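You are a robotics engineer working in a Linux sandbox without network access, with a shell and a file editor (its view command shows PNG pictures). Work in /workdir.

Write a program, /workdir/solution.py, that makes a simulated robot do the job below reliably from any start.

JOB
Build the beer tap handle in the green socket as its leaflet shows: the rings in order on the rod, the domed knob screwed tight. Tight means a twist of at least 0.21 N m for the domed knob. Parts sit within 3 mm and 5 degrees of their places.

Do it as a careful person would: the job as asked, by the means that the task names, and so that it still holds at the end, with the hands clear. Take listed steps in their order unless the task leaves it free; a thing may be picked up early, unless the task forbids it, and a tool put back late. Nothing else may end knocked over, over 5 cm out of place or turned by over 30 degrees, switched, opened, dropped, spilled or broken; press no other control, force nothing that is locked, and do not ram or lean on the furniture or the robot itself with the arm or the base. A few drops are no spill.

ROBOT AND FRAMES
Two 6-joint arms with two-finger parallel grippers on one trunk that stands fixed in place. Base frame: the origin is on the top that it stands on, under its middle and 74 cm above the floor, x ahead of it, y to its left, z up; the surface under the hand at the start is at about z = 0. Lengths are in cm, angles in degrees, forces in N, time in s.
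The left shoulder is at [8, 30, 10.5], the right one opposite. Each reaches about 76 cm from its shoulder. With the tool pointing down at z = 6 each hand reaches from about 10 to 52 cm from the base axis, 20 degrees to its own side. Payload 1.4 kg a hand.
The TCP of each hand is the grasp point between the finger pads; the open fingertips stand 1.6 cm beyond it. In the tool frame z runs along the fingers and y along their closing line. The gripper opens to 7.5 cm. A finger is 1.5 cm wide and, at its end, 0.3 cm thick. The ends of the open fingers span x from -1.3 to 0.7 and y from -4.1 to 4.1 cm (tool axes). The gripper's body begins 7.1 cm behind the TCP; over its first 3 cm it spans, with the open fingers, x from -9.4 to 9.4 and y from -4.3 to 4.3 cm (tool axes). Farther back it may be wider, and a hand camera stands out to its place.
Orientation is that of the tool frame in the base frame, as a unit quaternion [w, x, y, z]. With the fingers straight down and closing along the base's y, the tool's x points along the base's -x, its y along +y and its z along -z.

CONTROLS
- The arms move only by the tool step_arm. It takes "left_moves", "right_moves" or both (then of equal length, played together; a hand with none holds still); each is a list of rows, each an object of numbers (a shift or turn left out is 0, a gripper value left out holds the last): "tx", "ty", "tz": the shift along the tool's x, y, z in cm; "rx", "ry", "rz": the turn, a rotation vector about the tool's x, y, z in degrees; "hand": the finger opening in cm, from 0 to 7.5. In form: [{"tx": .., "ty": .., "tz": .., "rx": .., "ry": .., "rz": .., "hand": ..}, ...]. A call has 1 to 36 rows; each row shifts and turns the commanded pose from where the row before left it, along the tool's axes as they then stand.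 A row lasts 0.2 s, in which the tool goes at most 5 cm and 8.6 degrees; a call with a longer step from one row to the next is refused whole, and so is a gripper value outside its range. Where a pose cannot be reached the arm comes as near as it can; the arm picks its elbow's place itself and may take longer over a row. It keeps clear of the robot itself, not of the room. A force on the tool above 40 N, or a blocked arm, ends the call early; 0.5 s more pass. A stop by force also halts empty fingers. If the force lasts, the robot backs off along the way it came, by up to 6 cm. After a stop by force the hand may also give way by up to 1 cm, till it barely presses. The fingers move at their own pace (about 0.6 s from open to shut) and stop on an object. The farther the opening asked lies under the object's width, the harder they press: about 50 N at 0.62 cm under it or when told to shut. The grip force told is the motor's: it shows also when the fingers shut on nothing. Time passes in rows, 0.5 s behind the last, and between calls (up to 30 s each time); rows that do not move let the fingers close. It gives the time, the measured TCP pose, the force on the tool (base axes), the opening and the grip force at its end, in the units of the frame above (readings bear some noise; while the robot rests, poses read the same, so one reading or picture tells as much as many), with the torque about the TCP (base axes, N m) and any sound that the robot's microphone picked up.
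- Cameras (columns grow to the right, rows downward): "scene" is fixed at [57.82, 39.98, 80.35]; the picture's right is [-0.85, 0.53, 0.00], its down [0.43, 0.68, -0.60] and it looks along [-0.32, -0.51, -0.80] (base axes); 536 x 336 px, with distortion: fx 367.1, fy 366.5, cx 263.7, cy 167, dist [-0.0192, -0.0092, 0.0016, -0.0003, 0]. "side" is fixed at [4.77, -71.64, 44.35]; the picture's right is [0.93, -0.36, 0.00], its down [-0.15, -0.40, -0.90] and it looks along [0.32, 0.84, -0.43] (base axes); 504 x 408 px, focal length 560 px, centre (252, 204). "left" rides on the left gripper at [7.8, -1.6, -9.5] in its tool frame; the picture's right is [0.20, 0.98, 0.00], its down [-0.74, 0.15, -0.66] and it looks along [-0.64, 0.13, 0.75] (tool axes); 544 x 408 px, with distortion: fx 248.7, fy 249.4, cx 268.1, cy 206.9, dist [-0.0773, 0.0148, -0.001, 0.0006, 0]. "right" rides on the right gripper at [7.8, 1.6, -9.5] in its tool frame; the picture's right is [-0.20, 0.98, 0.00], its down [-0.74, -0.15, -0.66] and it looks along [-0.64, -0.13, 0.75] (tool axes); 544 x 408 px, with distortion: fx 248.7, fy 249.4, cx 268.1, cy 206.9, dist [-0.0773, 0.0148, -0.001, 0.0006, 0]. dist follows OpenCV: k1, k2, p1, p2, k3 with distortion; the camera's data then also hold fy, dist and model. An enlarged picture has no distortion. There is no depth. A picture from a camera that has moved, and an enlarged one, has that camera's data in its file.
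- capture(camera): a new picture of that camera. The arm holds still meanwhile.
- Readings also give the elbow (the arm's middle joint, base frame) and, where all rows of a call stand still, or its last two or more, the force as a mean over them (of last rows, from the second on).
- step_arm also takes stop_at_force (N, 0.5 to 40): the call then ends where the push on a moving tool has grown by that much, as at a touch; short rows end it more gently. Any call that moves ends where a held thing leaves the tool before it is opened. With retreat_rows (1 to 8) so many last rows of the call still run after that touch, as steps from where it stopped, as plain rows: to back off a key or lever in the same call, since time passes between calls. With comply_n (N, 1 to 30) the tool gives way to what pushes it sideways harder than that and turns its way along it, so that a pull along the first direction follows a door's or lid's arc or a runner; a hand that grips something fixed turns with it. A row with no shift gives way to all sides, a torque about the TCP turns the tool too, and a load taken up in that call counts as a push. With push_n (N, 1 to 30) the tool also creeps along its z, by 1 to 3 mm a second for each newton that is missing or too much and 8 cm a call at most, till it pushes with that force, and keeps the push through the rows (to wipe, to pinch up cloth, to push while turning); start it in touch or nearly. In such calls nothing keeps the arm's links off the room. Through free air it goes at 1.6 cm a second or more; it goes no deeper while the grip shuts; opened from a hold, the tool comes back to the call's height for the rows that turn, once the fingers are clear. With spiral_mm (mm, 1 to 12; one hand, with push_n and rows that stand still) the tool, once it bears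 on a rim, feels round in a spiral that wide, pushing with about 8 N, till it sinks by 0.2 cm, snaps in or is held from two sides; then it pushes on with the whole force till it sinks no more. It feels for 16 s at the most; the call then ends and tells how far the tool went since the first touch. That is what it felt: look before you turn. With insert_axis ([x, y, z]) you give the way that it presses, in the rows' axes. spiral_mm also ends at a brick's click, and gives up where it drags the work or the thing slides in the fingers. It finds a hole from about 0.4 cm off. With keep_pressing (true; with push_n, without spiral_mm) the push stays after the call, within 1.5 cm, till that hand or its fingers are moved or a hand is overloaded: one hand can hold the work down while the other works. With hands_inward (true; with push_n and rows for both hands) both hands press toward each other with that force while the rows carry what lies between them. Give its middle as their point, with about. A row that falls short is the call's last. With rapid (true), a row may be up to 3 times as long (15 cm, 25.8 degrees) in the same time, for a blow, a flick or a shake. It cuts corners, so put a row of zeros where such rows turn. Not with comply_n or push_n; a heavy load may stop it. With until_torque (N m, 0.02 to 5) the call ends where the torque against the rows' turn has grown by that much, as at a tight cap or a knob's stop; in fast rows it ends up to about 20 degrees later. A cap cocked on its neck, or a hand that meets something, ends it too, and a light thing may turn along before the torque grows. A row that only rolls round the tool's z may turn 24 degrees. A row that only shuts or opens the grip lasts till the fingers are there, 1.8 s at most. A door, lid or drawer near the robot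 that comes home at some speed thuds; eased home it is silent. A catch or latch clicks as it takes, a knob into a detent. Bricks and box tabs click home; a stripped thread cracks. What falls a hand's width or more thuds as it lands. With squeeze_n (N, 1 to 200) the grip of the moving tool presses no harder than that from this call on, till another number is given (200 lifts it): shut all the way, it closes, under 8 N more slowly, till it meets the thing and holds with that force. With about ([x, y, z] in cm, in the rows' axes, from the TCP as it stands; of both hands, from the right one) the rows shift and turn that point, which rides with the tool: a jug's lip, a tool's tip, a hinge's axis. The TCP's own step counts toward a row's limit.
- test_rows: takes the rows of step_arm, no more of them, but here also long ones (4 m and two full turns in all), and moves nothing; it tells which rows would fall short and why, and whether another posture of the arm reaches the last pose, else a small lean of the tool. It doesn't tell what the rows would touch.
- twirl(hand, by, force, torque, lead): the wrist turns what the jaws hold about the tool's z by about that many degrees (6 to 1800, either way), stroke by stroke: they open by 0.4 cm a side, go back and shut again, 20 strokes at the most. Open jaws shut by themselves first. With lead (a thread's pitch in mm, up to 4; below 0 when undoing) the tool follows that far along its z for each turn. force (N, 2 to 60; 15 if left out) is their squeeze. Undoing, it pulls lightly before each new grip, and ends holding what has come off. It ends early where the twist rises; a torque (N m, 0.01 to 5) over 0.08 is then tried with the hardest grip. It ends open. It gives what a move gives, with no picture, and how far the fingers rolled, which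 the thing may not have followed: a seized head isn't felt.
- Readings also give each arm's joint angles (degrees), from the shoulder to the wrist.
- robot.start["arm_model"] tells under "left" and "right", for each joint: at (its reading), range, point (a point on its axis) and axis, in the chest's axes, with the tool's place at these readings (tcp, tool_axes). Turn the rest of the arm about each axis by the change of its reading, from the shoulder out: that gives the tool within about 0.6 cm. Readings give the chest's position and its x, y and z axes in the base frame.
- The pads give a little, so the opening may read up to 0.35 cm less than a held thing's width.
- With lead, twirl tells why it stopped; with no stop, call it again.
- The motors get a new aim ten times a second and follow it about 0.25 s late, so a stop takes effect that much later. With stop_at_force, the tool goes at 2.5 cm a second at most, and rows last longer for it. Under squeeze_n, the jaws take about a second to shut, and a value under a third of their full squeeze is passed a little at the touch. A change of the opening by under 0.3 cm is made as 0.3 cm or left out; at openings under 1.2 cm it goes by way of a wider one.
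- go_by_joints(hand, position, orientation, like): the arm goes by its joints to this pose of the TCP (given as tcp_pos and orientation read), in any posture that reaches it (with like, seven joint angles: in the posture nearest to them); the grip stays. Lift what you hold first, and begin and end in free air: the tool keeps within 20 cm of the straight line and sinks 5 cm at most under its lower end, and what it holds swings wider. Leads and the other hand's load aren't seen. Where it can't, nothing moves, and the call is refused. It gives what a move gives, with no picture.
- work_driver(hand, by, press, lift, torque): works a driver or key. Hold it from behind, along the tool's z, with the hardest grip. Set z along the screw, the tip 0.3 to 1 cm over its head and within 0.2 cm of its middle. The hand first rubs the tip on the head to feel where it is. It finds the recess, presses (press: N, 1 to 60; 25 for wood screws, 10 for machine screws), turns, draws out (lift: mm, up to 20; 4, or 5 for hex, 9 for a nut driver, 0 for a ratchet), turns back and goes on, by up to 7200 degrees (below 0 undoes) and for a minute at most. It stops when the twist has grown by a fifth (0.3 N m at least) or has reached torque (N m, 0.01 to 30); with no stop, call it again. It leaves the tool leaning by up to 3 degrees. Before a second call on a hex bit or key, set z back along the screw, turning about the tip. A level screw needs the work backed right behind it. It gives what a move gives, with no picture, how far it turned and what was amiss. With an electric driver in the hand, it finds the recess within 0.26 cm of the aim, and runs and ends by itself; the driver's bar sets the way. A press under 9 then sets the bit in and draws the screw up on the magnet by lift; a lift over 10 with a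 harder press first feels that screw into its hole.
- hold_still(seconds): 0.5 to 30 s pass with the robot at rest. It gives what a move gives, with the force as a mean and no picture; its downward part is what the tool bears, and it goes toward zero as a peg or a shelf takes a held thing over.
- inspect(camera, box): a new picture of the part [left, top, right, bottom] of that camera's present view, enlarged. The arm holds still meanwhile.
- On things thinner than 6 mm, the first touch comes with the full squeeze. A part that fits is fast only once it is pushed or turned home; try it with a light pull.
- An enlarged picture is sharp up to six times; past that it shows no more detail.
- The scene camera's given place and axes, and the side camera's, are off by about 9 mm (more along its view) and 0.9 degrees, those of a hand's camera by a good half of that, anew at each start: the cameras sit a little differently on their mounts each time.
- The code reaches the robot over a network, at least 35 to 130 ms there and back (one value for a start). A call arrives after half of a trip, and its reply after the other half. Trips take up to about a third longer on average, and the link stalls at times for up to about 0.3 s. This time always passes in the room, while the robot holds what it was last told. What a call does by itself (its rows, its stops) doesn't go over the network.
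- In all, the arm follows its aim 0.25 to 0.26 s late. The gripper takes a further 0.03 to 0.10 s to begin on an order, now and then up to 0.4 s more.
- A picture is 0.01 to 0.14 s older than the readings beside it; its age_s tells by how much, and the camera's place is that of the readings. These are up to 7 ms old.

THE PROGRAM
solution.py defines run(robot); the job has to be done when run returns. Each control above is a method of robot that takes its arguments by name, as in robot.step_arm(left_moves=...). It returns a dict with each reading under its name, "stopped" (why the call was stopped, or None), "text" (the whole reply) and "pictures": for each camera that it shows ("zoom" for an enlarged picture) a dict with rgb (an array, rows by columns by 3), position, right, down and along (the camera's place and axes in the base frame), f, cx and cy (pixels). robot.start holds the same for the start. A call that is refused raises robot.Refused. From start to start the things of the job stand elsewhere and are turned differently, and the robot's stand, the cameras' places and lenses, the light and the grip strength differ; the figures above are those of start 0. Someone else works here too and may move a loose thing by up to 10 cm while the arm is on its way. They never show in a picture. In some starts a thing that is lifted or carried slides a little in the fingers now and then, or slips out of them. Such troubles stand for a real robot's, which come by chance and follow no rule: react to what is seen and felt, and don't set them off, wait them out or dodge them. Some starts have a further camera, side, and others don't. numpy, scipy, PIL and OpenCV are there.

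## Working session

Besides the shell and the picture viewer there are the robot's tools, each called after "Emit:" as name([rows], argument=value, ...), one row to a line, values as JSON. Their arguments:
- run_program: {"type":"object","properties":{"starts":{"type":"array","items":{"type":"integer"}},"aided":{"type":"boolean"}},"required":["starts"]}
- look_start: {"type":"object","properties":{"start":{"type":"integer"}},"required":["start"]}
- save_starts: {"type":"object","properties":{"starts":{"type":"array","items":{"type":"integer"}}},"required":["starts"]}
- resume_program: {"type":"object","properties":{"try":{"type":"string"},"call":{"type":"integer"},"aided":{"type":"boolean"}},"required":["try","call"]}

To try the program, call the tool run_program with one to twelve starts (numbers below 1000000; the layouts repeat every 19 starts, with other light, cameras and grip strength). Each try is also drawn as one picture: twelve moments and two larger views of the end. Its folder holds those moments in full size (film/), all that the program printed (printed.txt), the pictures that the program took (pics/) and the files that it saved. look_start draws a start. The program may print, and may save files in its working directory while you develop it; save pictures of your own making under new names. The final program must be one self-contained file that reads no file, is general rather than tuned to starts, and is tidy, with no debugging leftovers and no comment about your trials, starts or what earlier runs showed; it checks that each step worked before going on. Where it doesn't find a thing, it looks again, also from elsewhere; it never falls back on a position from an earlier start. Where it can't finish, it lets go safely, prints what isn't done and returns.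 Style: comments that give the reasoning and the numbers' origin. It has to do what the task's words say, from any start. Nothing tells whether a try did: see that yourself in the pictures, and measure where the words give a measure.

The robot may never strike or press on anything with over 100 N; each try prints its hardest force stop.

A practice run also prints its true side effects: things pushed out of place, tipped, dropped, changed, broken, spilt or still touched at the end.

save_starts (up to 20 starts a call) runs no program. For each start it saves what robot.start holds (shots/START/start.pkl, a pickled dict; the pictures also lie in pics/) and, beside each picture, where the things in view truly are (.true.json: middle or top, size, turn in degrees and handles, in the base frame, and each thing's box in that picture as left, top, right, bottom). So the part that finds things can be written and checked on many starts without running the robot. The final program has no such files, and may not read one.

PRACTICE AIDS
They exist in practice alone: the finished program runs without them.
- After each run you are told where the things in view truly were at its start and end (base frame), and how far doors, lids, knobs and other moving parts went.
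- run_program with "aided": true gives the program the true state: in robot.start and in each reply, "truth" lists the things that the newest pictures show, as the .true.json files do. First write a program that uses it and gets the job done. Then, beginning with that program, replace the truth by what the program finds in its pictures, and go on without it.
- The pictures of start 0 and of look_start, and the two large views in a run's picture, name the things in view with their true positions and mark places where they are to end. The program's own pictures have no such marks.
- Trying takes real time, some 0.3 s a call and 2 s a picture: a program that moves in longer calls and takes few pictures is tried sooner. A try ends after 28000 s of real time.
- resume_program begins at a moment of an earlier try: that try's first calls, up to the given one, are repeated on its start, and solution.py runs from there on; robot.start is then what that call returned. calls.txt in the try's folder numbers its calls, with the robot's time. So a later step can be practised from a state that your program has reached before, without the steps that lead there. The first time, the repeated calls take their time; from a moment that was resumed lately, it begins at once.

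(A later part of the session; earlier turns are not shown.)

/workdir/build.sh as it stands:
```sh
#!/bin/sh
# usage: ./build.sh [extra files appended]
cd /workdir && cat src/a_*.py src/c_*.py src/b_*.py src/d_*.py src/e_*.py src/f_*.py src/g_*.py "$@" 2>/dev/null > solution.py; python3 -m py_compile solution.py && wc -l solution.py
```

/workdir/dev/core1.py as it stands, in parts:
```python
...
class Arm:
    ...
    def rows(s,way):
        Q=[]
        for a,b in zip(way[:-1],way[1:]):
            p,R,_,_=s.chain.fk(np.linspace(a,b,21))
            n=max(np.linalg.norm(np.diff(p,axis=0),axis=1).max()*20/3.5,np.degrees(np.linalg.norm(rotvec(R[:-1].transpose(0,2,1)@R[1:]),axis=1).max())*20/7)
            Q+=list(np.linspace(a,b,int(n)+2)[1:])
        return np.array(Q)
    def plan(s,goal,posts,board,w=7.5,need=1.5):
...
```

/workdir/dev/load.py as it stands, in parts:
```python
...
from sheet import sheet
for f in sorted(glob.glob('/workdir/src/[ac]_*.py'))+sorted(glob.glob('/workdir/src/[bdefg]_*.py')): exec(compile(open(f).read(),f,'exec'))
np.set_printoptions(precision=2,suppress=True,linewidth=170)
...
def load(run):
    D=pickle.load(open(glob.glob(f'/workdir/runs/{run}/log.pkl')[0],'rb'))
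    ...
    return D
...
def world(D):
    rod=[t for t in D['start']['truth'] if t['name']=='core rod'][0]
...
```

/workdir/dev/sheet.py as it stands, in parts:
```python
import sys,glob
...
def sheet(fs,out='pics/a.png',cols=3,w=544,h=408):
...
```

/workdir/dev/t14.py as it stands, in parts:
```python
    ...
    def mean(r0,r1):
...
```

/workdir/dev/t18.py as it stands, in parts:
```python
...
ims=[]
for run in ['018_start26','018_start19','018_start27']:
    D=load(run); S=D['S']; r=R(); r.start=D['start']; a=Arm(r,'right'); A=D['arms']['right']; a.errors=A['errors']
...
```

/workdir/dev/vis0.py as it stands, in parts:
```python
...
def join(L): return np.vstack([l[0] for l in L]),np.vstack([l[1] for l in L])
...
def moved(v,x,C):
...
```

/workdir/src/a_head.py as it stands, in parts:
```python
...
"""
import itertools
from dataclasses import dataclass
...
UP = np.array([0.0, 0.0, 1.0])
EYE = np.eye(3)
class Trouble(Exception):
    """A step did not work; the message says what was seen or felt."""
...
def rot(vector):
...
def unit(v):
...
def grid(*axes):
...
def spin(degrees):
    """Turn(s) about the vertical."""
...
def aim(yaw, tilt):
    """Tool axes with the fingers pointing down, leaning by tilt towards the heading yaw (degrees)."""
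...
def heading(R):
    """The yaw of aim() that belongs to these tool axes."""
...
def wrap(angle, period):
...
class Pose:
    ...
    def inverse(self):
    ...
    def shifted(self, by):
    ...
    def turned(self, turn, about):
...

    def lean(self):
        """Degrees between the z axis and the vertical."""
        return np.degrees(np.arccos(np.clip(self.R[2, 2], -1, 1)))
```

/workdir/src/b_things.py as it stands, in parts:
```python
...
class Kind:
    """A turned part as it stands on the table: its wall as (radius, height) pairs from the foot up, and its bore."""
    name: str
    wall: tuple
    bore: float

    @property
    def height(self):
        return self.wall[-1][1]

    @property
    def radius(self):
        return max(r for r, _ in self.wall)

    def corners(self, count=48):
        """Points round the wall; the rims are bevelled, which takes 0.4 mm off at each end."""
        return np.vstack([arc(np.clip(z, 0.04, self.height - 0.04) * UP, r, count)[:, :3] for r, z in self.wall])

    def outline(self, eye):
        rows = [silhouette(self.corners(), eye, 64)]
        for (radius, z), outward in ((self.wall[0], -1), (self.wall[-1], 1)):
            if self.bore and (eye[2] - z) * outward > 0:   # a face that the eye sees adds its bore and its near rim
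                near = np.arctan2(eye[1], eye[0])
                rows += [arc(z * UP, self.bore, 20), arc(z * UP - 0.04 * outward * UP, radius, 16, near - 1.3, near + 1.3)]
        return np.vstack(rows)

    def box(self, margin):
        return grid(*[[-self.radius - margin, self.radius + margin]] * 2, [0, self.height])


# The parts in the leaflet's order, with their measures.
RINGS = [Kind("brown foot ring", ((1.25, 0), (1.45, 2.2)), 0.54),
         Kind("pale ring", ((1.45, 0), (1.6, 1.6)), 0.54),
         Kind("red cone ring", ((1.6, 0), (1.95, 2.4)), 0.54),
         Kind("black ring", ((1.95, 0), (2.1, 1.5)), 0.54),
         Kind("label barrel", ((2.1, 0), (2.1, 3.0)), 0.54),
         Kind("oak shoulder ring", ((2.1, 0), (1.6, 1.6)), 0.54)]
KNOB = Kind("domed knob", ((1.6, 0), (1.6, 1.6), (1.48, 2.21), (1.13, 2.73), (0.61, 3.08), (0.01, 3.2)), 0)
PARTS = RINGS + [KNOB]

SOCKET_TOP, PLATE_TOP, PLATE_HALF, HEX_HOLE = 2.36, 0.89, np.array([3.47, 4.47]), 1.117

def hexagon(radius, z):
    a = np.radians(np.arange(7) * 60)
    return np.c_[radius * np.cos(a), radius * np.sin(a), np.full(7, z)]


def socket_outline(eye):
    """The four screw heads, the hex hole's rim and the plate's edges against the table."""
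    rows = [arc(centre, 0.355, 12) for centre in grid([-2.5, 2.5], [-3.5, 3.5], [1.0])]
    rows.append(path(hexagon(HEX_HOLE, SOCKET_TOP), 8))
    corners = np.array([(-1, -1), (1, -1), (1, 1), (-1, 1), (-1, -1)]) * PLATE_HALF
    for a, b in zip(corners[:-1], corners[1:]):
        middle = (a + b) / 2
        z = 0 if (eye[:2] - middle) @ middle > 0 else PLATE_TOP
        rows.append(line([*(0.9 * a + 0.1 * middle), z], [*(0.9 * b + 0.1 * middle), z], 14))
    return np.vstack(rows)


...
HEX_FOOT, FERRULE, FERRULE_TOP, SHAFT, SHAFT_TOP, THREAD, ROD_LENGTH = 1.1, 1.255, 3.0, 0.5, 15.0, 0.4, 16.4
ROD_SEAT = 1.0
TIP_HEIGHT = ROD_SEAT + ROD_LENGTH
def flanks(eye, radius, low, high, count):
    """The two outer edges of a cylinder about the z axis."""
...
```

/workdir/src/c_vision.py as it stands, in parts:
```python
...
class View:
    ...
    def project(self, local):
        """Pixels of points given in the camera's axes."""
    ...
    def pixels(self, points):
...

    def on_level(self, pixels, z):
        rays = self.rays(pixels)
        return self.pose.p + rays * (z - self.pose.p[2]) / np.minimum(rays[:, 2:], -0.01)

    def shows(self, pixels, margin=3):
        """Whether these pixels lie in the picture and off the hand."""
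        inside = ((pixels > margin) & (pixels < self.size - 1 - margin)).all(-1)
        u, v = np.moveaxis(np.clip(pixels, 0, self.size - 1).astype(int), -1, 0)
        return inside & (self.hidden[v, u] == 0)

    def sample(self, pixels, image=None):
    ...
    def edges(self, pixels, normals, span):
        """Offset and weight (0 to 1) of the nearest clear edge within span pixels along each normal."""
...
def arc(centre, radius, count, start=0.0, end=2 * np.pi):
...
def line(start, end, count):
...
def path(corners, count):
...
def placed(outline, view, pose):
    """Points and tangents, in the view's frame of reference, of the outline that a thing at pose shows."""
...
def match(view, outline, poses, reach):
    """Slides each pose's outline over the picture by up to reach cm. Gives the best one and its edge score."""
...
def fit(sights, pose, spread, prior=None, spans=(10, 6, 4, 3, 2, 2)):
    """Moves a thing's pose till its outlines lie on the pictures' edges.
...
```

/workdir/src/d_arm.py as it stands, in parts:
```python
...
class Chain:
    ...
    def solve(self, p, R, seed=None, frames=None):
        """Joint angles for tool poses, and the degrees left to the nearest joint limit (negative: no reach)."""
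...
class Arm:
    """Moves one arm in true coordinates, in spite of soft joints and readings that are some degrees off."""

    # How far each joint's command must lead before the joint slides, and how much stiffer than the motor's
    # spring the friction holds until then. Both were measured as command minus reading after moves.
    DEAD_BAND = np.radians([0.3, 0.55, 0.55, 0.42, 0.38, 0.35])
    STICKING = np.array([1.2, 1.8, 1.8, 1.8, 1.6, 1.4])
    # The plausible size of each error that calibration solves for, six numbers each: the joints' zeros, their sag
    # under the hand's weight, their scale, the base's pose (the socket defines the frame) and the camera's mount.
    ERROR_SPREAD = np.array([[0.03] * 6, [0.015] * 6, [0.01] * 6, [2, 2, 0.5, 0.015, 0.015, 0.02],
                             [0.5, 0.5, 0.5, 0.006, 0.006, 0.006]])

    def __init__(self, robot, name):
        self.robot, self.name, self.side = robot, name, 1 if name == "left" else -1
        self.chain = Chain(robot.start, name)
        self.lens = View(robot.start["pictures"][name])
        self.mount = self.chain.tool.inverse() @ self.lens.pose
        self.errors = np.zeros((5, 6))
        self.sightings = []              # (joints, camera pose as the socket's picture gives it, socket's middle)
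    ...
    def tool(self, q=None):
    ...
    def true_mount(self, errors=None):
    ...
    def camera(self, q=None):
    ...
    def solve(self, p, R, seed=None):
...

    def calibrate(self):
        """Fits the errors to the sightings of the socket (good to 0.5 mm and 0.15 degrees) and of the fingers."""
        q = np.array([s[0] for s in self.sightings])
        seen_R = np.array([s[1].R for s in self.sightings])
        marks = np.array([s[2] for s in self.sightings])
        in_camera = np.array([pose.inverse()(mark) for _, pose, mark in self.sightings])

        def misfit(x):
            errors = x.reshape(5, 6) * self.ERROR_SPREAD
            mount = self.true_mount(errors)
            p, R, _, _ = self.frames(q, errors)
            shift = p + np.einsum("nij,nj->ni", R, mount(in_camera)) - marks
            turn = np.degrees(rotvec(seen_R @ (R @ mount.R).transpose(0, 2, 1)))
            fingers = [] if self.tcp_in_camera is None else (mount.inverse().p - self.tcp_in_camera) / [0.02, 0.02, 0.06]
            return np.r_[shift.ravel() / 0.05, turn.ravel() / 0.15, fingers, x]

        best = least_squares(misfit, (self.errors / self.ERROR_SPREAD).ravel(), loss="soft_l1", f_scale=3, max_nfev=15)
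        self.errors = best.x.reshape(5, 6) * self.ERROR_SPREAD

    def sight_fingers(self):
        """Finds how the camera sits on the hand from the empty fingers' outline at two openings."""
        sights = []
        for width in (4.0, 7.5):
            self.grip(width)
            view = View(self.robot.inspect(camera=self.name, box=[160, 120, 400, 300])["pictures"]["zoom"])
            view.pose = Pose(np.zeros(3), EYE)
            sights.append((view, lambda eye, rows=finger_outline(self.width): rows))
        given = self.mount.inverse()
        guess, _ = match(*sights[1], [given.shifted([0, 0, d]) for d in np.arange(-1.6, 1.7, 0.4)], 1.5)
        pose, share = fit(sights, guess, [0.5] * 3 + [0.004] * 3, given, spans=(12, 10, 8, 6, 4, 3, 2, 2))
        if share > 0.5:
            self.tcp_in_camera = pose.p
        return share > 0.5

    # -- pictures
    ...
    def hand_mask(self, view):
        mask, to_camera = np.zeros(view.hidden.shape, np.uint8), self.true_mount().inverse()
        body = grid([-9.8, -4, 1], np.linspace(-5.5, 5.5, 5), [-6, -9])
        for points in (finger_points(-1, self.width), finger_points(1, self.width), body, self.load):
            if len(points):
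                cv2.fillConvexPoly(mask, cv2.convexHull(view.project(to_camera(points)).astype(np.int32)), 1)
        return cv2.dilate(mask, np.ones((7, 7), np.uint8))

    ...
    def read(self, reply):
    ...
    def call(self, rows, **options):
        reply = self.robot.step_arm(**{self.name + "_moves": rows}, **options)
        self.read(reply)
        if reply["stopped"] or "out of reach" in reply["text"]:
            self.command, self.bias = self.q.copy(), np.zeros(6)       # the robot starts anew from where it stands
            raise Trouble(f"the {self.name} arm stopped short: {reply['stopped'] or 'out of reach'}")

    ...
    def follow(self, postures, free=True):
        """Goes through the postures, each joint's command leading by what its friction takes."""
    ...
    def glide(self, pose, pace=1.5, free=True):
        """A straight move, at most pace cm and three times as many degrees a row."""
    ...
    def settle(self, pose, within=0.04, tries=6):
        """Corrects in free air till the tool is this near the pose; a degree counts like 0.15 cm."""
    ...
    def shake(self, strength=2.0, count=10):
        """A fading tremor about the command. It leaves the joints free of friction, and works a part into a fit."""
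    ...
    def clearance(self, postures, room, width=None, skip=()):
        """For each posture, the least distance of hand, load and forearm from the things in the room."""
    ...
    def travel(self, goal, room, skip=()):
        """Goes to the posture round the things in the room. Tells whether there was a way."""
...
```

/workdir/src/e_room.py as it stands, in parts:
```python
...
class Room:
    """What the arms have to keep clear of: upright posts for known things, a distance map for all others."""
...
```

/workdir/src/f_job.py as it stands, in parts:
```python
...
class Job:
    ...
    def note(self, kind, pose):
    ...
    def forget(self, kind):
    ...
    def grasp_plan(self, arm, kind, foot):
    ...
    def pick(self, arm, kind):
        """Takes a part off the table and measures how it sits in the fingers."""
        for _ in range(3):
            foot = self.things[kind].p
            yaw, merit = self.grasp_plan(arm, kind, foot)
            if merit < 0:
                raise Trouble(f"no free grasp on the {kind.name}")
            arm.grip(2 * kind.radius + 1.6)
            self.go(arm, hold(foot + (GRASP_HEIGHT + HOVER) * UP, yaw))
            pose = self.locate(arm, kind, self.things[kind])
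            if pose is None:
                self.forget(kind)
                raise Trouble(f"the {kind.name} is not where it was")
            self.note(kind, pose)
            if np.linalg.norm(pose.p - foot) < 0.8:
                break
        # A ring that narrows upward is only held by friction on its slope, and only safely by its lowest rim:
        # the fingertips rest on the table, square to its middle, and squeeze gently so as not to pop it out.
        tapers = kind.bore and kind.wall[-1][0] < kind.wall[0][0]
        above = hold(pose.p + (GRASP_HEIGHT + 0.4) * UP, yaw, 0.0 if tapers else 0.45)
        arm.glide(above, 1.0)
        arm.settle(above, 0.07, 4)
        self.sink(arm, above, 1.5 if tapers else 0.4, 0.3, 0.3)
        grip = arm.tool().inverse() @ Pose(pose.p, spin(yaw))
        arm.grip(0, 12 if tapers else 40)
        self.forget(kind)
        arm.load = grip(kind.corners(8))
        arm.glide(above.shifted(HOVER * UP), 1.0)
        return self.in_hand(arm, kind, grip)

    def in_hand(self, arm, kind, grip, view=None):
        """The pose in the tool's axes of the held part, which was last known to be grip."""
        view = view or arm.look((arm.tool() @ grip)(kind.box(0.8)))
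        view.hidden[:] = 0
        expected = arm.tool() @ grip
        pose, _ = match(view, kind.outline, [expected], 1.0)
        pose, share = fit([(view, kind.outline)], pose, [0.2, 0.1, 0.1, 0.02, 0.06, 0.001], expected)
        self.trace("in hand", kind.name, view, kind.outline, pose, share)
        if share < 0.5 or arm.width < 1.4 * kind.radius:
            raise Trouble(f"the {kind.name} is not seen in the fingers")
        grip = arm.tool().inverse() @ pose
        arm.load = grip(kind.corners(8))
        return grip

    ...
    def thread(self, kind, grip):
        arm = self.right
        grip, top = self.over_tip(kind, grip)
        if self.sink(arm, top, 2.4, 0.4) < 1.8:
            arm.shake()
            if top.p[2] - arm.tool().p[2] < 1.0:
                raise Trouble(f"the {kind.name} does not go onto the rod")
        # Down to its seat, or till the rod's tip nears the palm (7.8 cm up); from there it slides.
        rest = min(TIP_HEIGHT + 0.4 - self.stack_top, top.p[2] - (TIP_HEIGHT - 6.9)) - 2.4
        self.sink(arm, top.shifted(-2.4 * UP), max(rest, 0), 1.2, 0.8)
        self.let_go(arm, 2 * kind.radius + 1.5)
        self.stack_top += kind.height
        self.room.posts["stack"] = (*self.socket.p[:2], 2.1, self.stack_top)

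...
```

View /workdir/pics/a.png

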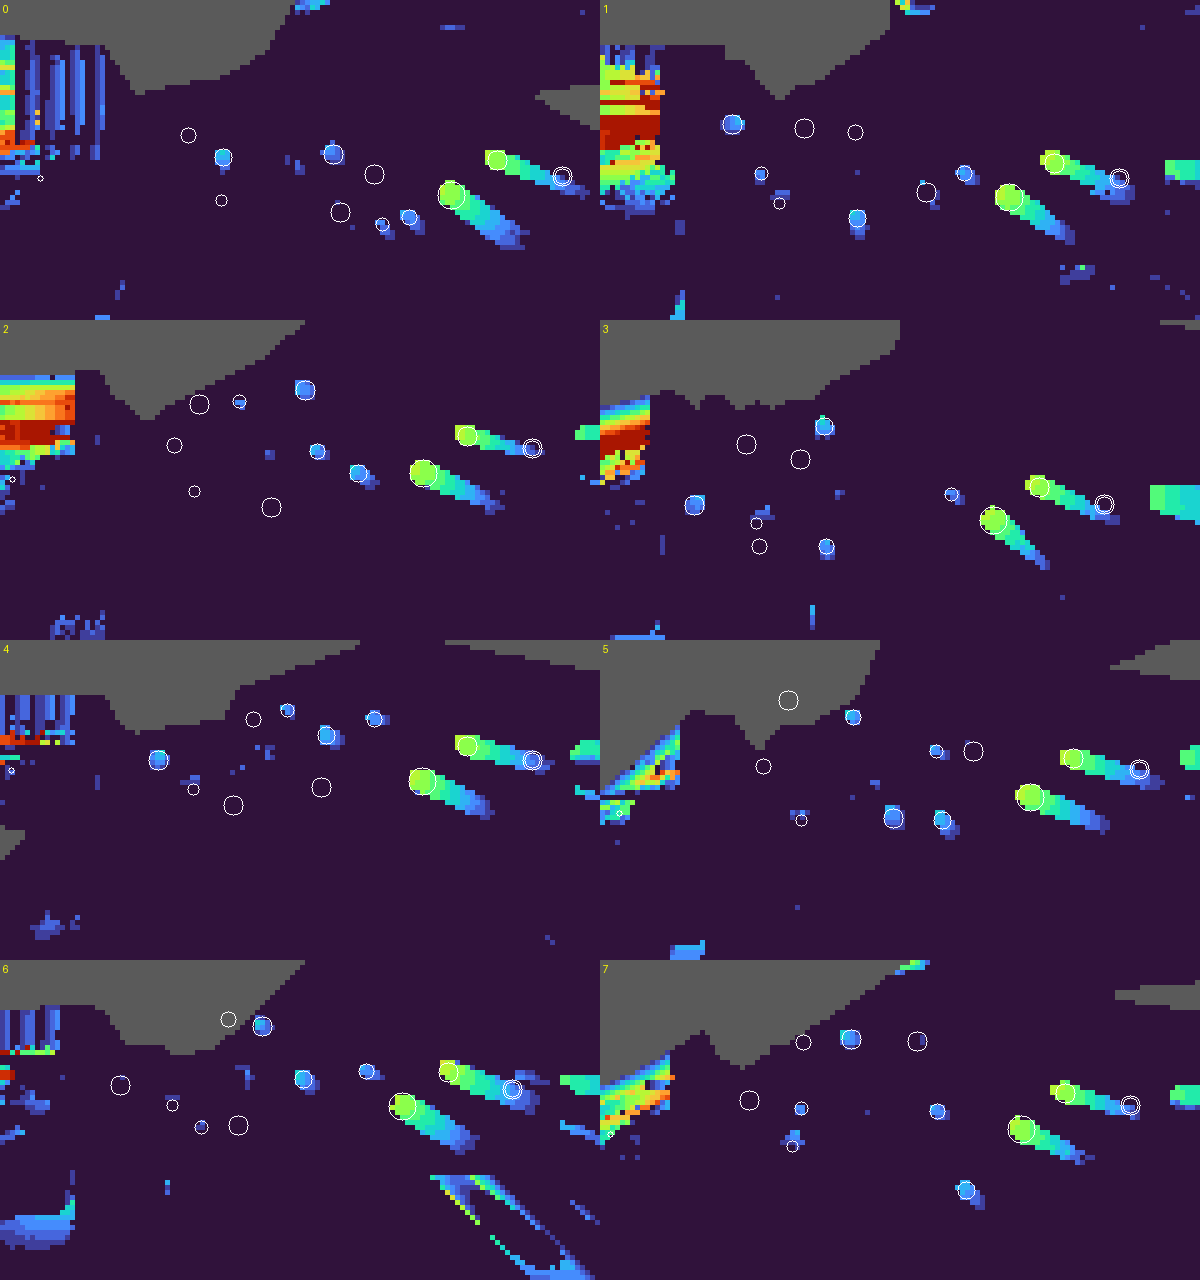

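```bash
cd /workdir && ls shots | tr '\n' ' ' && cat > dev/t22.py <<'E'
exec(open('/workdir/dev/load.py').read())
import json,os
class R: pass
for s in range(19):
    if not os.path.exists(f'shots/{s}/start.pkl'): continue
    st=pickle.load(open(f'shots/{s}/start.pkl','rb')); T={}
    for f in glob.glob(f'shots/{s}/**/*.true.json',recursive=True):
        j=json.load(open(f)); j=j if isinstance(j,list) else j.get('things',j)
        for t in j: T[t['name']]=t
    r=R(); r.start=st; job=Job(r); S=(np.round((np.array(T['core rod']['centre'])-[3,3,0])/5)*5+[3-5.5,3+12,0])*[1,1,0]; job.socket=Pose(S,EYE)
    g=grid(*[np.arange(n) for n in Room.SHAPE])+Room.CORNER
    job.room.map=((S[0]+13.5-g[:,0])*.87+g[:,2]*.5).reshape(Room.SHAPE)
    job.room.posts.update(plate=(*S[:2],5.4,1.1),rod=(*S[:2],2.1,17.4),holder=(S[0]+5.5,S[1]-12,3,2.),g=(S[0]+4,S[1]+34,3.3,8.5),r=(S[0]-3,S[1]+43,3,8.5))
    for k in PARTS:
        if k.name in T: job.note(k,Pose(np.array(T[k.name]['centre'])*[1,1,0],EYE))
    out=[]
    for k in PARTS:
        if k.name not in T: out.append(k.name[:3]+'?'); continue
        p=job.things[k].p; m=[job.grasp_plan(a,k,p) for a in job.arms]
        if m[0][1]<2.3: out.append(f'{k.name[:3]}({p[0]:.0f},{p[1]:.0f}) R{m[0][1]:.1f}@{m[0][0]:.0f} L{m[1][1]:.1f}')
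        job.forget(k)
    print(s,S[:2],' | '.join(out))
E
python3 dev/t22.py
```

```text
0 1 10 11 12 13 14 15 17 18 2 3 4 5 6 7 8 9 0 [37.5 -5. ] bro(48,15) R-1.0@-52 L3.5 | dom(46,21) R-1.0@-48 L3.1
1 [ 37.5 -15. ] 
2 [ 32.5 -10. ] 
3 [ 37.5 -15. ] 
4 [ 27.5 -10. ] 
5 [ 37.5 -15. ] bro(14,-24) R-1.0@-61 L-1.0
6 [ 32.5 -10. ] bla(14,-23) R-1.0@-56 L-1.0 | oak(39,-4) R2.1@19 L2.4
7 [ 27.5 -15. ] 
8 [ 32.5 -10. ] red(48,12) R-1.0@-54 L-1.0
9 [ 37.5 -20. ] 
10 [37.5 -5. ] 
11 [32.5 -5. ] 
12 [ 37.5 -10. ] 
13 [37.5 -5. ] 
14 [ 32.5 -10. ] 
15 [ 37.5 -20. ] dom(48,10) R-1.0@-56 L-1.0
17 [ 22.5 -10. ] 
18 [ 32.5 -10. ] 
```

```bash
cd /workdir && cat > dev/t23.py <<'E'
exec(open('/workdir/dev/load.py').read())
import json,os
class R: pass
st=pickle.load(open(f'shots/5/start.pkl','rb')); r=R(); r.start=st; job=Job(r); print(np.degrees(job.right.chain.low),np.degrees(job.right.chain.high),job.right.chain.points)
print([ (t['centre'],t['size'],t['yaw']) for t in load('018_start26')['start']['truth'] if t['name']=='leaflet'])
job.room.map=np.full(Room.SHAPE,9.)
for a,p,ex in [(job.right,(14.1,-23.7),{}),(job.left,(14.1,-23.7),{}),(job.left,(48,10),dict(g=(41.5,14,2.8,7.5))),(job.right,(48,10),dict(g=(41.5,14,2.8,7.5)))]:
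    job.room.posts.update(ex); print(a.name,p); p=np.array([*p,1.9]); b=np.degrees(np.arctan2(*(p-a.chain.points[0])[1::-1]))
    for tilt in (-20,-10,0,10,25,35,42):
        H=b+np.arange(-135,136,15); P=np.array([p+z*UP for h in H for z in (0,4)]); Rm=aim(np.repeat(H,2),np.full(2*len(H),tilt))
        q,sl=a.solve(P,Rm); c=a.clearance(q,job.room,5.5,['table']).reshape(-1,2).min(1); sl=sl.reshape(-1,2).min(1)
        print('  ',tilt,' '.join(f'{h-b:.0f}:{s:.0f}/{x:.1f}' for h,s,x in zip(H,sl,c) if s>0 and x>-1))
E
python3 dev/t23.py
cat > dev/t24.py <<'E'
exec(open('/workdir/dev/load.py').read())
RUNS=['018_start%d'%s for s in (19,20,21,22,23,25,26,27)]; ims=[]
for run in RUNS:
    D=load(run); W=world(D); vs=[v for v in D['views'] if v.e['wide']]; S=D['S']
    ds,ys,hs=np.arange(2,26,.5),np.arange(-50,50,.5),np.arange(2,24,.5)
    g=grid(ds,ys,hs); g[:,0]+=g[:,2]*np.tan(np.radians(30)); pts=S(g).reshape(len(ds)*len(ys),len(hs),3)
    s1=s2=0;n=0
    for v in vs:
        gr=v.log.mean(2); f=cv2.GaussianBlur(gr,(0,0),1.2)-cv2.GaussianBlur(gr,(0,0),5); f=np.clip(f/.08,-1,1); px=v.pixels(pts); ok=v.shows(px,8); a=v.sample(px,f)*ok; s1=s1+a; s2=s2+a*a; n=n+ok
    pair=((s1**2-s2)/np.maximum(n-1,1)).sum(1).reshape(len(ds),-1); own=(s2*(n>1)).sum(1).reshape(len(ds),-1)
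    sc=ndimage.uniform_filter1d(pair,9,1)/(ndimage.uniform_filter1d(own,9,1)+3)
    im=cv2.resize(cv2.applyColorMap(np.uint8(np.clip(sc*300,0,255)),cv2.COLORMAP_TURBO)[...,::-1],None,fx=3,fy=3,interpolation=cv2.INTER_NEAREST).copy()
    for t in vs[-1].e['truth'].values():pass
    for t in D['start']['truth']:
        if t['name']=='leaflet':
            c=S.inverse()(W(t['centre']))
            for y in (c[1]-t['size'][0]/2,c[1]+t['size'][0]/2): cv2.line(im,(int((y+50)*6),0),(int((y+50)*6),20),(255,255,255),2)
    ims.append(im)
sheet(ims,cols=2,w=600,h=144)
E
time python3 dev/t24.py
```

```text
[-148.  -88.    2.  -88.    2. -118.] [173. 118. 175.  88. 178. 118.] [[  6.   -30.     6.41]
 [  8.   -29.97  10.5 ]
 [ 19.1  -29.85  34.46]
 [ 44.21 -29.56  36.78]
 [ 48.14 -29.52  29.37]
 [ 44.17 -29.51  25.85]]
[([51.9, 41.0, 13.3], [42.0, 19.3, 26.5], -90.0), ([52.4, -16.0, 13.3], [42.0, 19.3, 26.5], -88.0)]
right (14.1, -23.7)
   -20 -90:16/-0.7 -75:16/0.2 -60:16/1.1 -45:15/1.4 -30:15/-0.2 -15:15/-0.4 0:15/-0.8 15:15/-0.8 30:15/-0.8 45:15/-0.8 60:16/-0.2 75:16/0.2 90:16/-0.7
   -10 -90:16/-0.9 -75:17/-0.3 -60:17/0.7 -45:18/1.4 -30:18/-0.7 60:17/-0.2 75:17/-0.3 90:16/-0.9
   0 -90:15/-0.9 -75:17/-0.8 -60:18/-0.1 -45:20/1.0 -30:20/-0.8 60:18/-0.1 75:17/-0.8 90:15/-0.9
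   10 -90:14/-0.9 -60:19/-0.9 -45:20/-0.5 -30:22/-0.8 60:19/-0.9 90:14/-0.9
   25 -90:8/-0.9 90:8/-0.9
   35 
   42 
left (14.1, -23.7)
   -20 120:7/-0.7
   -10 
   0 
   10 
   25 30:22/-0.9
   35 -60:15/-0.0 -45:34/-1.0
   42 -60:26/1.2 -45:45/0.3 -30:58/-0.8
left (48, 10)
   -20 -120:8/-0.7 -105:19/-0.2 -90:6/0.5 90:6/-0.2 105:19/-0.7
   -10 -120:6/-0.6 -105:15/-0.3 -90:7/-0.1 90:7/-0.1 105:15/-0.6
   0 -120:3/-0.4 -105:11/-0.1 -90:8/-0.1 -75:4/0.2 -60:0/1.3 60:0/0.3 75:4/-0.1 90:8/-0.1 105:11/-0.3
   10 -105:5/-0.0 -90:8/-0.3 -75:10/-0.3 -60:12/0.4 -45:14/1.7 -30:16/1.7 -15:17/1.7 0:17/1.7 15:17/2.0 30:16/1.8 45:14/0.6 60:12/-0.3 75:10/-0.3 90:8/-0.0 105:5/-0.3
   25 -90:5/-0.2 -75:16/-0.8 -60:26/-0.8 -45:34/0.1 -30:40/0.4 -15:44/0.0 0:45/-0.1 15:44/0.8 30:40/0.2 45:34/-0.7 60:26/-0.8 75:16/-0.2 90:5/0.2
   35 -90:2/0.1 -75:19/-0.7 -45:47/-0.5 -30:55/-0.2 -15:61/0.0 0:62/0.1 15:61/-0.2 30:55/-0.5 60:34/-0.9 75:19/-0.1 90:2/0.1
   42 -75:21/-0.8 -30:65/-0.9 -15:65/-0.6 0:64/-0.5 15:65/-0.9 60:40/-0.9 75:21/0.1
right (48, 10)
   -20 
   -10 
   0 
   10 
   25 
   35 0:44/-0.5 15:42/0.2 30:34/0.2
   42 -45:35/-0.9 0:61/-0.3 15:58/0.2 30:50/0.4 45:35/0.5
real	0m4.543s
user	0m5.395s
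sys	0m0.232s
```

View /workdir/pics/a.png

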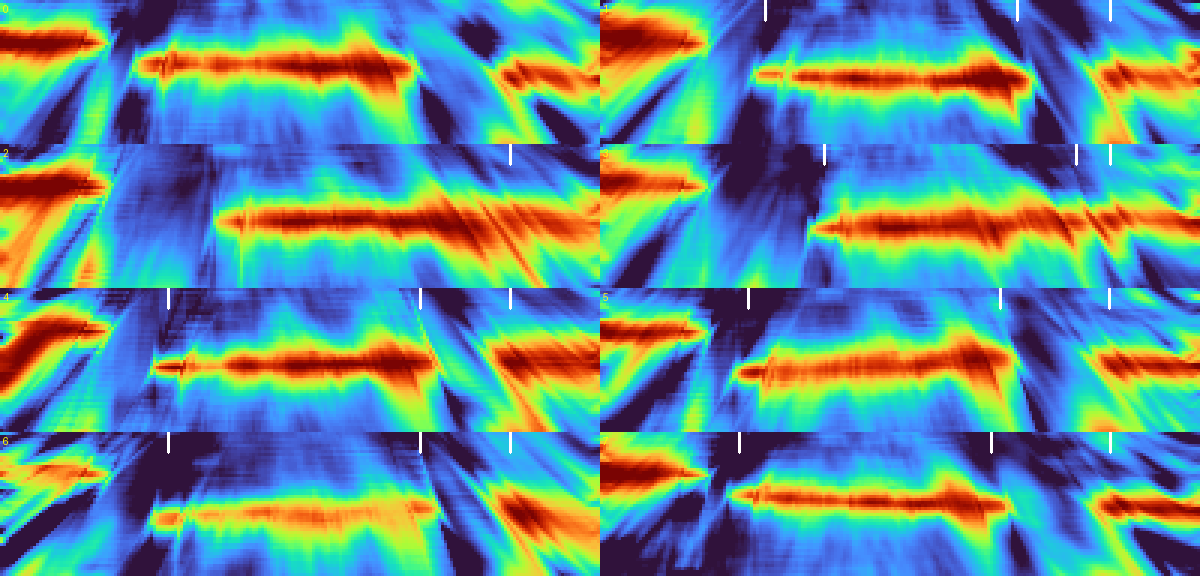

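```bash
cd /workdir
ls runs | tr '\n' ' '; cat dev/m2.py | head -20; cat > dev/t25.py <<'E'
exec(open('/workdir/dev/load.py').read())
D=load('009_*'); print([(i,v.e['note'],v.e['wide']) for i,v in enumerate(D['views'])][-10:])
sheet([v.rgb for v in D['views'] if not v.e['wide']][-6:])
E
python3 dev/t25.py
```

```text
002_start12 003_start12 004_start12 005_start0 005_start17 005_start2 005_start3 005_start7 005_start9 006_start0 007_start0 008_start0 008_start7 009_start7 010_start7 011_start7 012_start2 013_start2 014_start10 014_start2 015_start7 016_start7 017_start7 018_start19 018_start20 018_start21 018_start22 018_start23 018_start24 018_start25 018_start26 018_start27 exec(open('/workdir/dev/load.py').read())
D=load('010_start7'); W=world(D); ims=[]; S=D['S']
def tipo(eye,c,rs,zs,rt,re):
    e=unit((eye-c)*[1,1,0]); s=np.cross(UP,e); L=[]
    for k in(-1,1):
        L+=[line(c+k*s*rs-UP*5,c+k*s*rs-UP*zs,20),line(c+k*s*rt-UP*1.1,c+k*s*rt-UP*.15,10)]
    az=np.arctan2(e[1],e[0]); L.append(arc(c,re,20,az+1.7,az+2*np.pi-1.7))
    return np.vstack(L)
for v in D['views']:
    if v.e['note'].startswith('over'):
        cv=lambda x:[(v,tipo(v.pose.p,S.p+x[:3],*x[3:]))]
        x,g,sd=pfit(cv,[0,0,17.4,.5,1.5,.38,.32],[.2,.2,.001,.1,.001,.1,.001]); print(x,g)
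        u=v.pixels(S.p+16.3*UP).astype(int); im=draw(v,cv(x)[0][1][:,:3]); ims.append(np.ascontiguousarray(im[max(0,u[1]-70):u[1]+70,u[0]-90:u[0]+90][::-1,::-1]))
sheet(ims)
[(19, 'rod hover', True), (20, 'rod hover', True), (21, 'rod held', True), (22, 'rod held', False), (23, 'rod held', False), (24, 'rod held', False), (25, 'rod held', False), (26, 'rod held', True), (27, 'rod held', False), (28, 'rod held', False)]
```

View /workdir/pics/a.png

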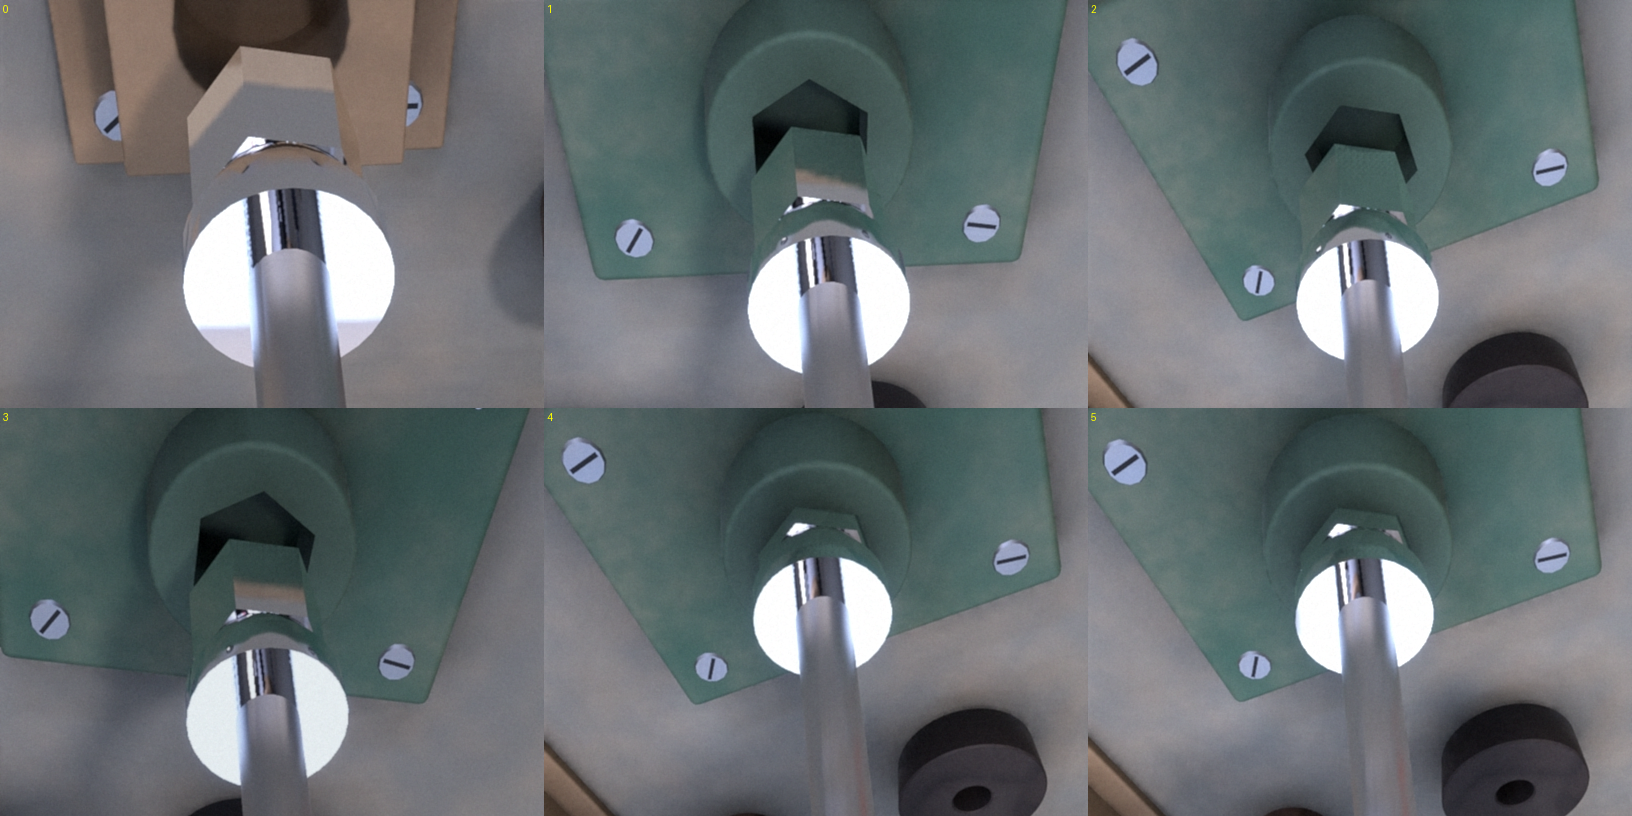

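```bash
cd /workdir && cp -r src dev/src_old && python3 - <<'E'
p='src/b_things.py'; s=open(p).read()
s=s.replace('''    """A turned part as it stands on the table: its wall as (radius, height) pairs from the foot up, and its bore."""
    name: str
    wall: tuple
    bore: float
''','''    """A turned part, the right way up."""
    name: str
    wall: tuple       # (radius, height) pairs from the foot up
    bore: float
    colour: tuple     # of its top against the table, in logarithms: brightness, warmth, greenness
''')
a=s.index('RINGS = ['); b=s.index('PARTS = RINGS')
s=s[:a]+'''RINGS = [Kind("brown foot ring", ((1.25, 0), (1.45, 2.2)), 0.54, (-0.28, 0.38, -0.06)),
         Kind("pale ring", ((1.45, 0), (1.6, 1.6)), 0.54, (0.5, 0.17, 0.02)),
         Kind("red cone ring", ((1.6, 0), (1.95, 2.4)), 0.54, (-0.13, 0.8, -0.23)),
         Kind("black ring", ((1.95, 0), (2.1, 1.5)), 0.54, (-0.6, -0.02, -0.04)),
         Kind("label barrel", ((2.1, 0), (2.1, 3.0)), 0.54, (0.48, 0.2, 0.03)),
         Kind("oak shoulder ring", ((2.1, 0), (1.6, 1.6)), 0.54, (0.17, 0.58, 0.08))]
KNOB = Kind("domed knob", ((1.6, 0), (1.6, 1.6), (1.48, 2.21), (1.13, 2.73), (0.61, 3.08), (0.01, 3.2)), 0,
            (-0.37, 0.42, -0.07))
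'''+s[b:]
s=s.replace('''def hexagon(radius, z):
    a = np.radians(np.arange(7) * 60)
    return np.c_[radius * np.cos(a), radius * np.sin(a), np.full(7, z)]
''','''def hexagon(radius, z):
    return radius * spin(np.arange(7) * 60)[:, :, 0] + z * UP


def rectangle(half, z):
    return np.c_[np.array([(-1, -1), (1, -1), (1, 1), (-1, 1), (-1, -1)]) * half, np.full(5, z)]


def nearest_sides(corners, eye, count):
    return sorted(zip(corners[:-1], corners[1:]), key=lambda side: -(side[0] + side[1])[:2] @ eye[:2])[:count]
''')
s=s.replace('''    corners = np.array([(-1, -1), (1, -1), (1, 1), (-1, 1), (-1, -1)]) * PLATE_HALF
    for a, b in zip(corners[:-1], corners[1:]):
        middle = (a + b) / 2
        z = 0 if (eye[:2] - middle) @ middle > 0 else PLATE_TOP
        rows.append(line([*(0.9 * a + 0.1 * middle), z], [*(0.9 * b + 0.1 * middle), z], 14))
    return np.vstack(rows)
''','''    for a, b in nearest_sides(rectangle(PLATE_HALF, 0), eye, 4):
        middle = (a + b) / 2
        lift = 0 if (eye - middle) @ middle > 0 else PLATE_TOP * UP    # a near side shows its foot, a far one its top
        rows.append(line(0.9 * a + 0.1 * middle + lift, 0.9 * b + 0.1 * middle + lift, 14))
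    return np.vstack(rows)


HOLDER_TOP, HOLDER_FLOOR = 1.97, 0.4


def holder_outline(eye):
    """The block that the rod starts in: its top, the hole's near rim, and its plate's near screws and edges."""
    near = np.arctan2(eye[1], eye[0])
    screws = sorted(rectangle(2.2, 0.48)[:4], key=lambda centre: -centre @ eye)[:3]
    return np.vstack([path(rectangle(2.1, HOLDER_TOP), 10), arc(HOLDER_TOP * UP, 1.19, 14, near - 1.2, near + 1.2),
                      *(arc(centre, 0.355, 10) for centre in screws),
                      *(line(a, b, 12) for a, b in nearest_sides(rectangle(3.0, 0), eye, 2))])
''')
s=s.rstrip('\n')+'''


def rod_outline(eye):
    """All that shows of the rod while its foot is in a hole."""
    return np.vstack([arc(FERRULE_TOP * UP, FERRULE, 20), flanks(eye, SHAFT, FERRULE_TOP + 1, SHAFT_TOP, 30),
                      flanks(eye, THREAD, ROD_LENGTH - 1, ROD_LENGTH - 0.2, 4), arc(ROD_LENGTH * UP, 0.31, 10)])


def foot_outline(eye):
    """The lower end of the held rod. The chrome mirrors its surroundings, so only these edges can be trusted."""
    sides = nearest_sides(hexagon(HEX_FOOT, 0), eye, 3)
    return np.vstack([*(line(a, b, count) for (a, b), count in zip(sides, (12, 12, 6))),
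                      *(line(corner, corner + 1.6 * UP, 5) for corner in sides[0]),
                      arc(FERRULE_TOP * UP, FERRULE, 24), flanks(eye, SHAFT, FERRULE_TOP + 0.2, FERRULE_TOP + 3, 8)])


def about(outline, origin):
    """The same outline, about another origin."""
    return lambda eye: outline(eye + origin) - np.r_[origin, 0, 0, 0]
'''
open(p,'w').write(s)

p='src/d_arm.py'; s=open(p).read()
s=s.replace("turn.ravel() / 0.15","turn.ravel() / 0.25").replace("good to 0.5 mm and 0.15 degrees","good to 0.5 mm and 0.25 degrees").replace("0.5, 0.5, 0.5, 0.006, 0.006, 0.006","0.5, 0.5, 0.5, 0.008, 0.008, 0.008")
s=s.replace('''        reply = self.robot.step_arm(**{self.name + "_moves": rows}, **options)
''','''        try:
            reply = self.robot.step_arm(**{self.name + "_moves": rows}, **options)
        except self.robot.Refused as refusal:
            raise Trouble(f"a move of the {self.name} arm was refused: {refusal}") from refusal
''')
s=s.replace('''            if len(points):
                cv2.fillConvexPoly(mask, cv2.convexHull(view.project(to_camera(points)).astype(np.int32)), 1)
''','''            if len(points):
                cv2.fillConvexPoly(mask, cv2.convexHull(view.project(to_camera(points)).astype(np.int32)), 1)
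''')
open(p,'w').write(s)
E
cat > src/e_room.py <<'E'


# ---------------------------------------------------------------- the room

def shade(colour):
    """Brightness, warmth and greenness of a difference of log colours."""
    red, green, blue = np.moveaxis(colour, -1, 0)
    return np.stack([(red + green + blue) / 3, red - blue, green - (red + blue) / 2], -1)


class TopView:
    """A picture redrawn as a map of a level plane, each place's colour taken against its surroundings."""
    CELL = 0.25
    XS, YS = np.arange(2, 66, CELL), np.arange(-56, 56, CELL)

    def __init__(self, view, z, surroundings):
        self.points = grid(self.XS, self.YS, [z]).reshape(len(self.XS), len(self.YS), 3)
        pixels = view.pixels(self.points)
        self.range = np.linalg.norm(self.points - view.pose.p, axis=2)
        self.shown = view.shows(pixels)
        colour = view.sample(pixels)
        nearest = ndimage.distance_transform_edt(~self.shown[::2, ::2], return_distances=False, return_indices=True)
        coarse = np.uint8(90 * (colour[::2, ::2][tuple(nearest)] - 2.9))
        table = cv2.resize(cv2.medianBlur(coarse, 2 * surroundings + 1), self.shown.shape[::-1]) / 90 + 2.9
        self.shade = shade(colour - table)

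    def blobs(self, mask, least, most):
        """The points of each patch of mask whose area lies between least and most."""
        labels, count = ndimage.label(ndimage.binary_opening(mask & self.shown))
        areas = np.bincount(labels.ravel()) * self.CELL ** 2
        return [self.points[labels == i] for i in range(1, count + 1) if least < areas[i] < most]

    def spots(self, apart):
        """Places that stand out from the table while the circle at this distance round them does not; best first."""
        contrast = np.float32(np.linalg.norm(self.shade * [1, 1.4, 1.6], axis=2) * self.shown)

        def mean(low, high):
            radius = np.hypot(*np.ogrid[-24:25, -24:25]) * self.CELL
            ring = np.float32((radius >= low) & (radius < high))
            part = cv2.filter2D(np.float32(self.shown), -1, ring / ring.sum())
            return cv2.filter2D(contrast, -1, ring / ring.sum()) / np.maximum(part, 0.01), part

        (inner, inner_shown), (outer, outer_shown) = mean(0, apart - 2.3), mean(apart - 0.5, apart + 0.5)
        score = (inner - 1.5 * outer) * (inner_shown > 0.9) * (outer_shown > 0.4) * (self.range < 50)
        peaks = (score == ndimage.maximum_filter(score, 15)) & (score > 0.1)
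        return self.points[peaks][np.argsort(-score[peaks])]


class Room:
    """What the arms have to keep clear of: upright posts for known things, a map of heights for all others."""
    XS, YS, ZS = np.arange(0.0, 72), np.arange(-64.0, 64), np.arange(0.5, 45)      # the map's cells, of 1 cm
    FLOOR = grid(XS, YS, [0]).reshape(len(XS), len(YS), 3)

    def __init__(self, arms):
        self.posts = {"column": (0, 0, 6, 60)}                        # name: x, y, radius, height
        self.posts.update({arm.name + " base": (*arm.chain.points[0, :2], 6, 14) for arm in arms})
        self.map = None
        self.least_height = 17.5         # till the rod, the kit's tallest thing, is found, the hands keep above it

    def distance(self, points, skip=()):
        """From the nearest thing. Unless skipped, the table counts as high enough to cover a part that was moved."""
        x, y, z = np.moveaxis(points, -1, 0)
        least = np.full(z.shape, 20.0) if "table" in skip else z - self.least_height
        if self.map is not None:
            cells = [x - self.XS[0], y - self.YS[0], z - self.ZS[0]]
            least = np.minimum(least, ndimage.map_coordinates(self.map, cells, order=1, mode="nearest"))
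        for name, (px, py, radius, height) in self.posts.items():
            if name not in skip:
                aside, above = np.hypot(x - px, y - py) - radius, z - height
                outside = np.hypot(np.maximum(aside, 0), np.maximum(above, 0))
                least = np.minimum(least, outside + np.minimum(np.maximum(aside, above), 0))
        return least

    def chart(self, views_by_arm, centre):
        """Maps what stands round the work at centre."""
        heights = self.coloured_things(views_by_arm, centre)
        for x, y, radius, _ in self.posts.values():                   # these are known better than the map would tell
            heights[np.linalg.norm(self.FLOOR - [x, y, 0], axis=2) < radius + 2.5] = 0
        heights = np.maximum(heights, self.leaflets(sum(views_by_arm, []), centre))
        far = np.linalg.norm(self.FLOOR - centre, axis=2) > 45        # too poorly seen to go low
        heights[far] = np.maximum(heights[far], 14)
        self.map = ndimage.distance_transform_edt(self.ZS > heights[..., None]) - 0.6

    def coloured_things(self, views_by_arm, centre):
        """Heights of the columns of cells that look unlike the table's grey from wherever they are seen."""
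        cells = self.FLOOR.reshape(-1, 1, 3) + np.outer(self.ZS[:16], UP)
        table = centre + grid(np.arange(-16, 9, 2), np.arange(-20, 21, 2), [0])
        seen, unlike = np.zeros((2, *cells.shape[:2]))
        for views in filter(None, views_by_arm):                      # each camera has its own colour cast
            grey = np.median(np.vstack([v.sample(v.pixels(table))[v.shows(v.pixels(table))] for v in views]), 0)
            for view in views:
                pixels = view.pixels(cells)
                seen += view.shows(pixels)
                unlike += view.shows(pixels) & (np.std(view.sample(pixels) - grey, axis=2) > 0.1)
        heights = np.cumprod((unlike >= 2) & (unlike >= 0.8 * seen), 1).sum(1).reshape(self.FLOOR.shape[:2])
        return np.where(heights >= 5, heights, 0)

    def leaflets(self, views, centre):
        """Heights of the leaflets, which lean back by 30 degrees and are 27 cm tall.

        Strip by strip, a leaflet stands at the distance at which all pictures agree on its print.
        """
        feet, slope = centre[0] + np.arange(2, 24, 0.5), np.tan(np.radians(60))
        points = grid(feet, self.YS, np.arange(2, 24, 0.5)).reshape(len(feet) * len(self.YS), -1, 3)
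        points[..., 0] += points[..., 2] / slope
        total, squares, count = np.zeros((3, *points.shape[:2]))
        for view in views:
            grey, pixels = view.log.mean(2), view.pixels(points)
            detail = np.clip((cv2.GaussianBlur(grey, (0, 0), 1.2) - cv2.GaussianBlur(grey, (0, 0), 5)) / 0.08, -1, 1)
            value = view.sample(pixels, detail) * view.shows(pixels, 8)
            total, squares, count = total + value, squares + value ** 2, count + view.shows(pixels, 8)
        shared, own = (ndimage.uniform_filter1d(a.sum(1).reshape(len(feet), -1), 3, 1)
                       for a in ((total ** 2 - squares) / np.maximum(count - 1, 1), squares * (count > 1)))
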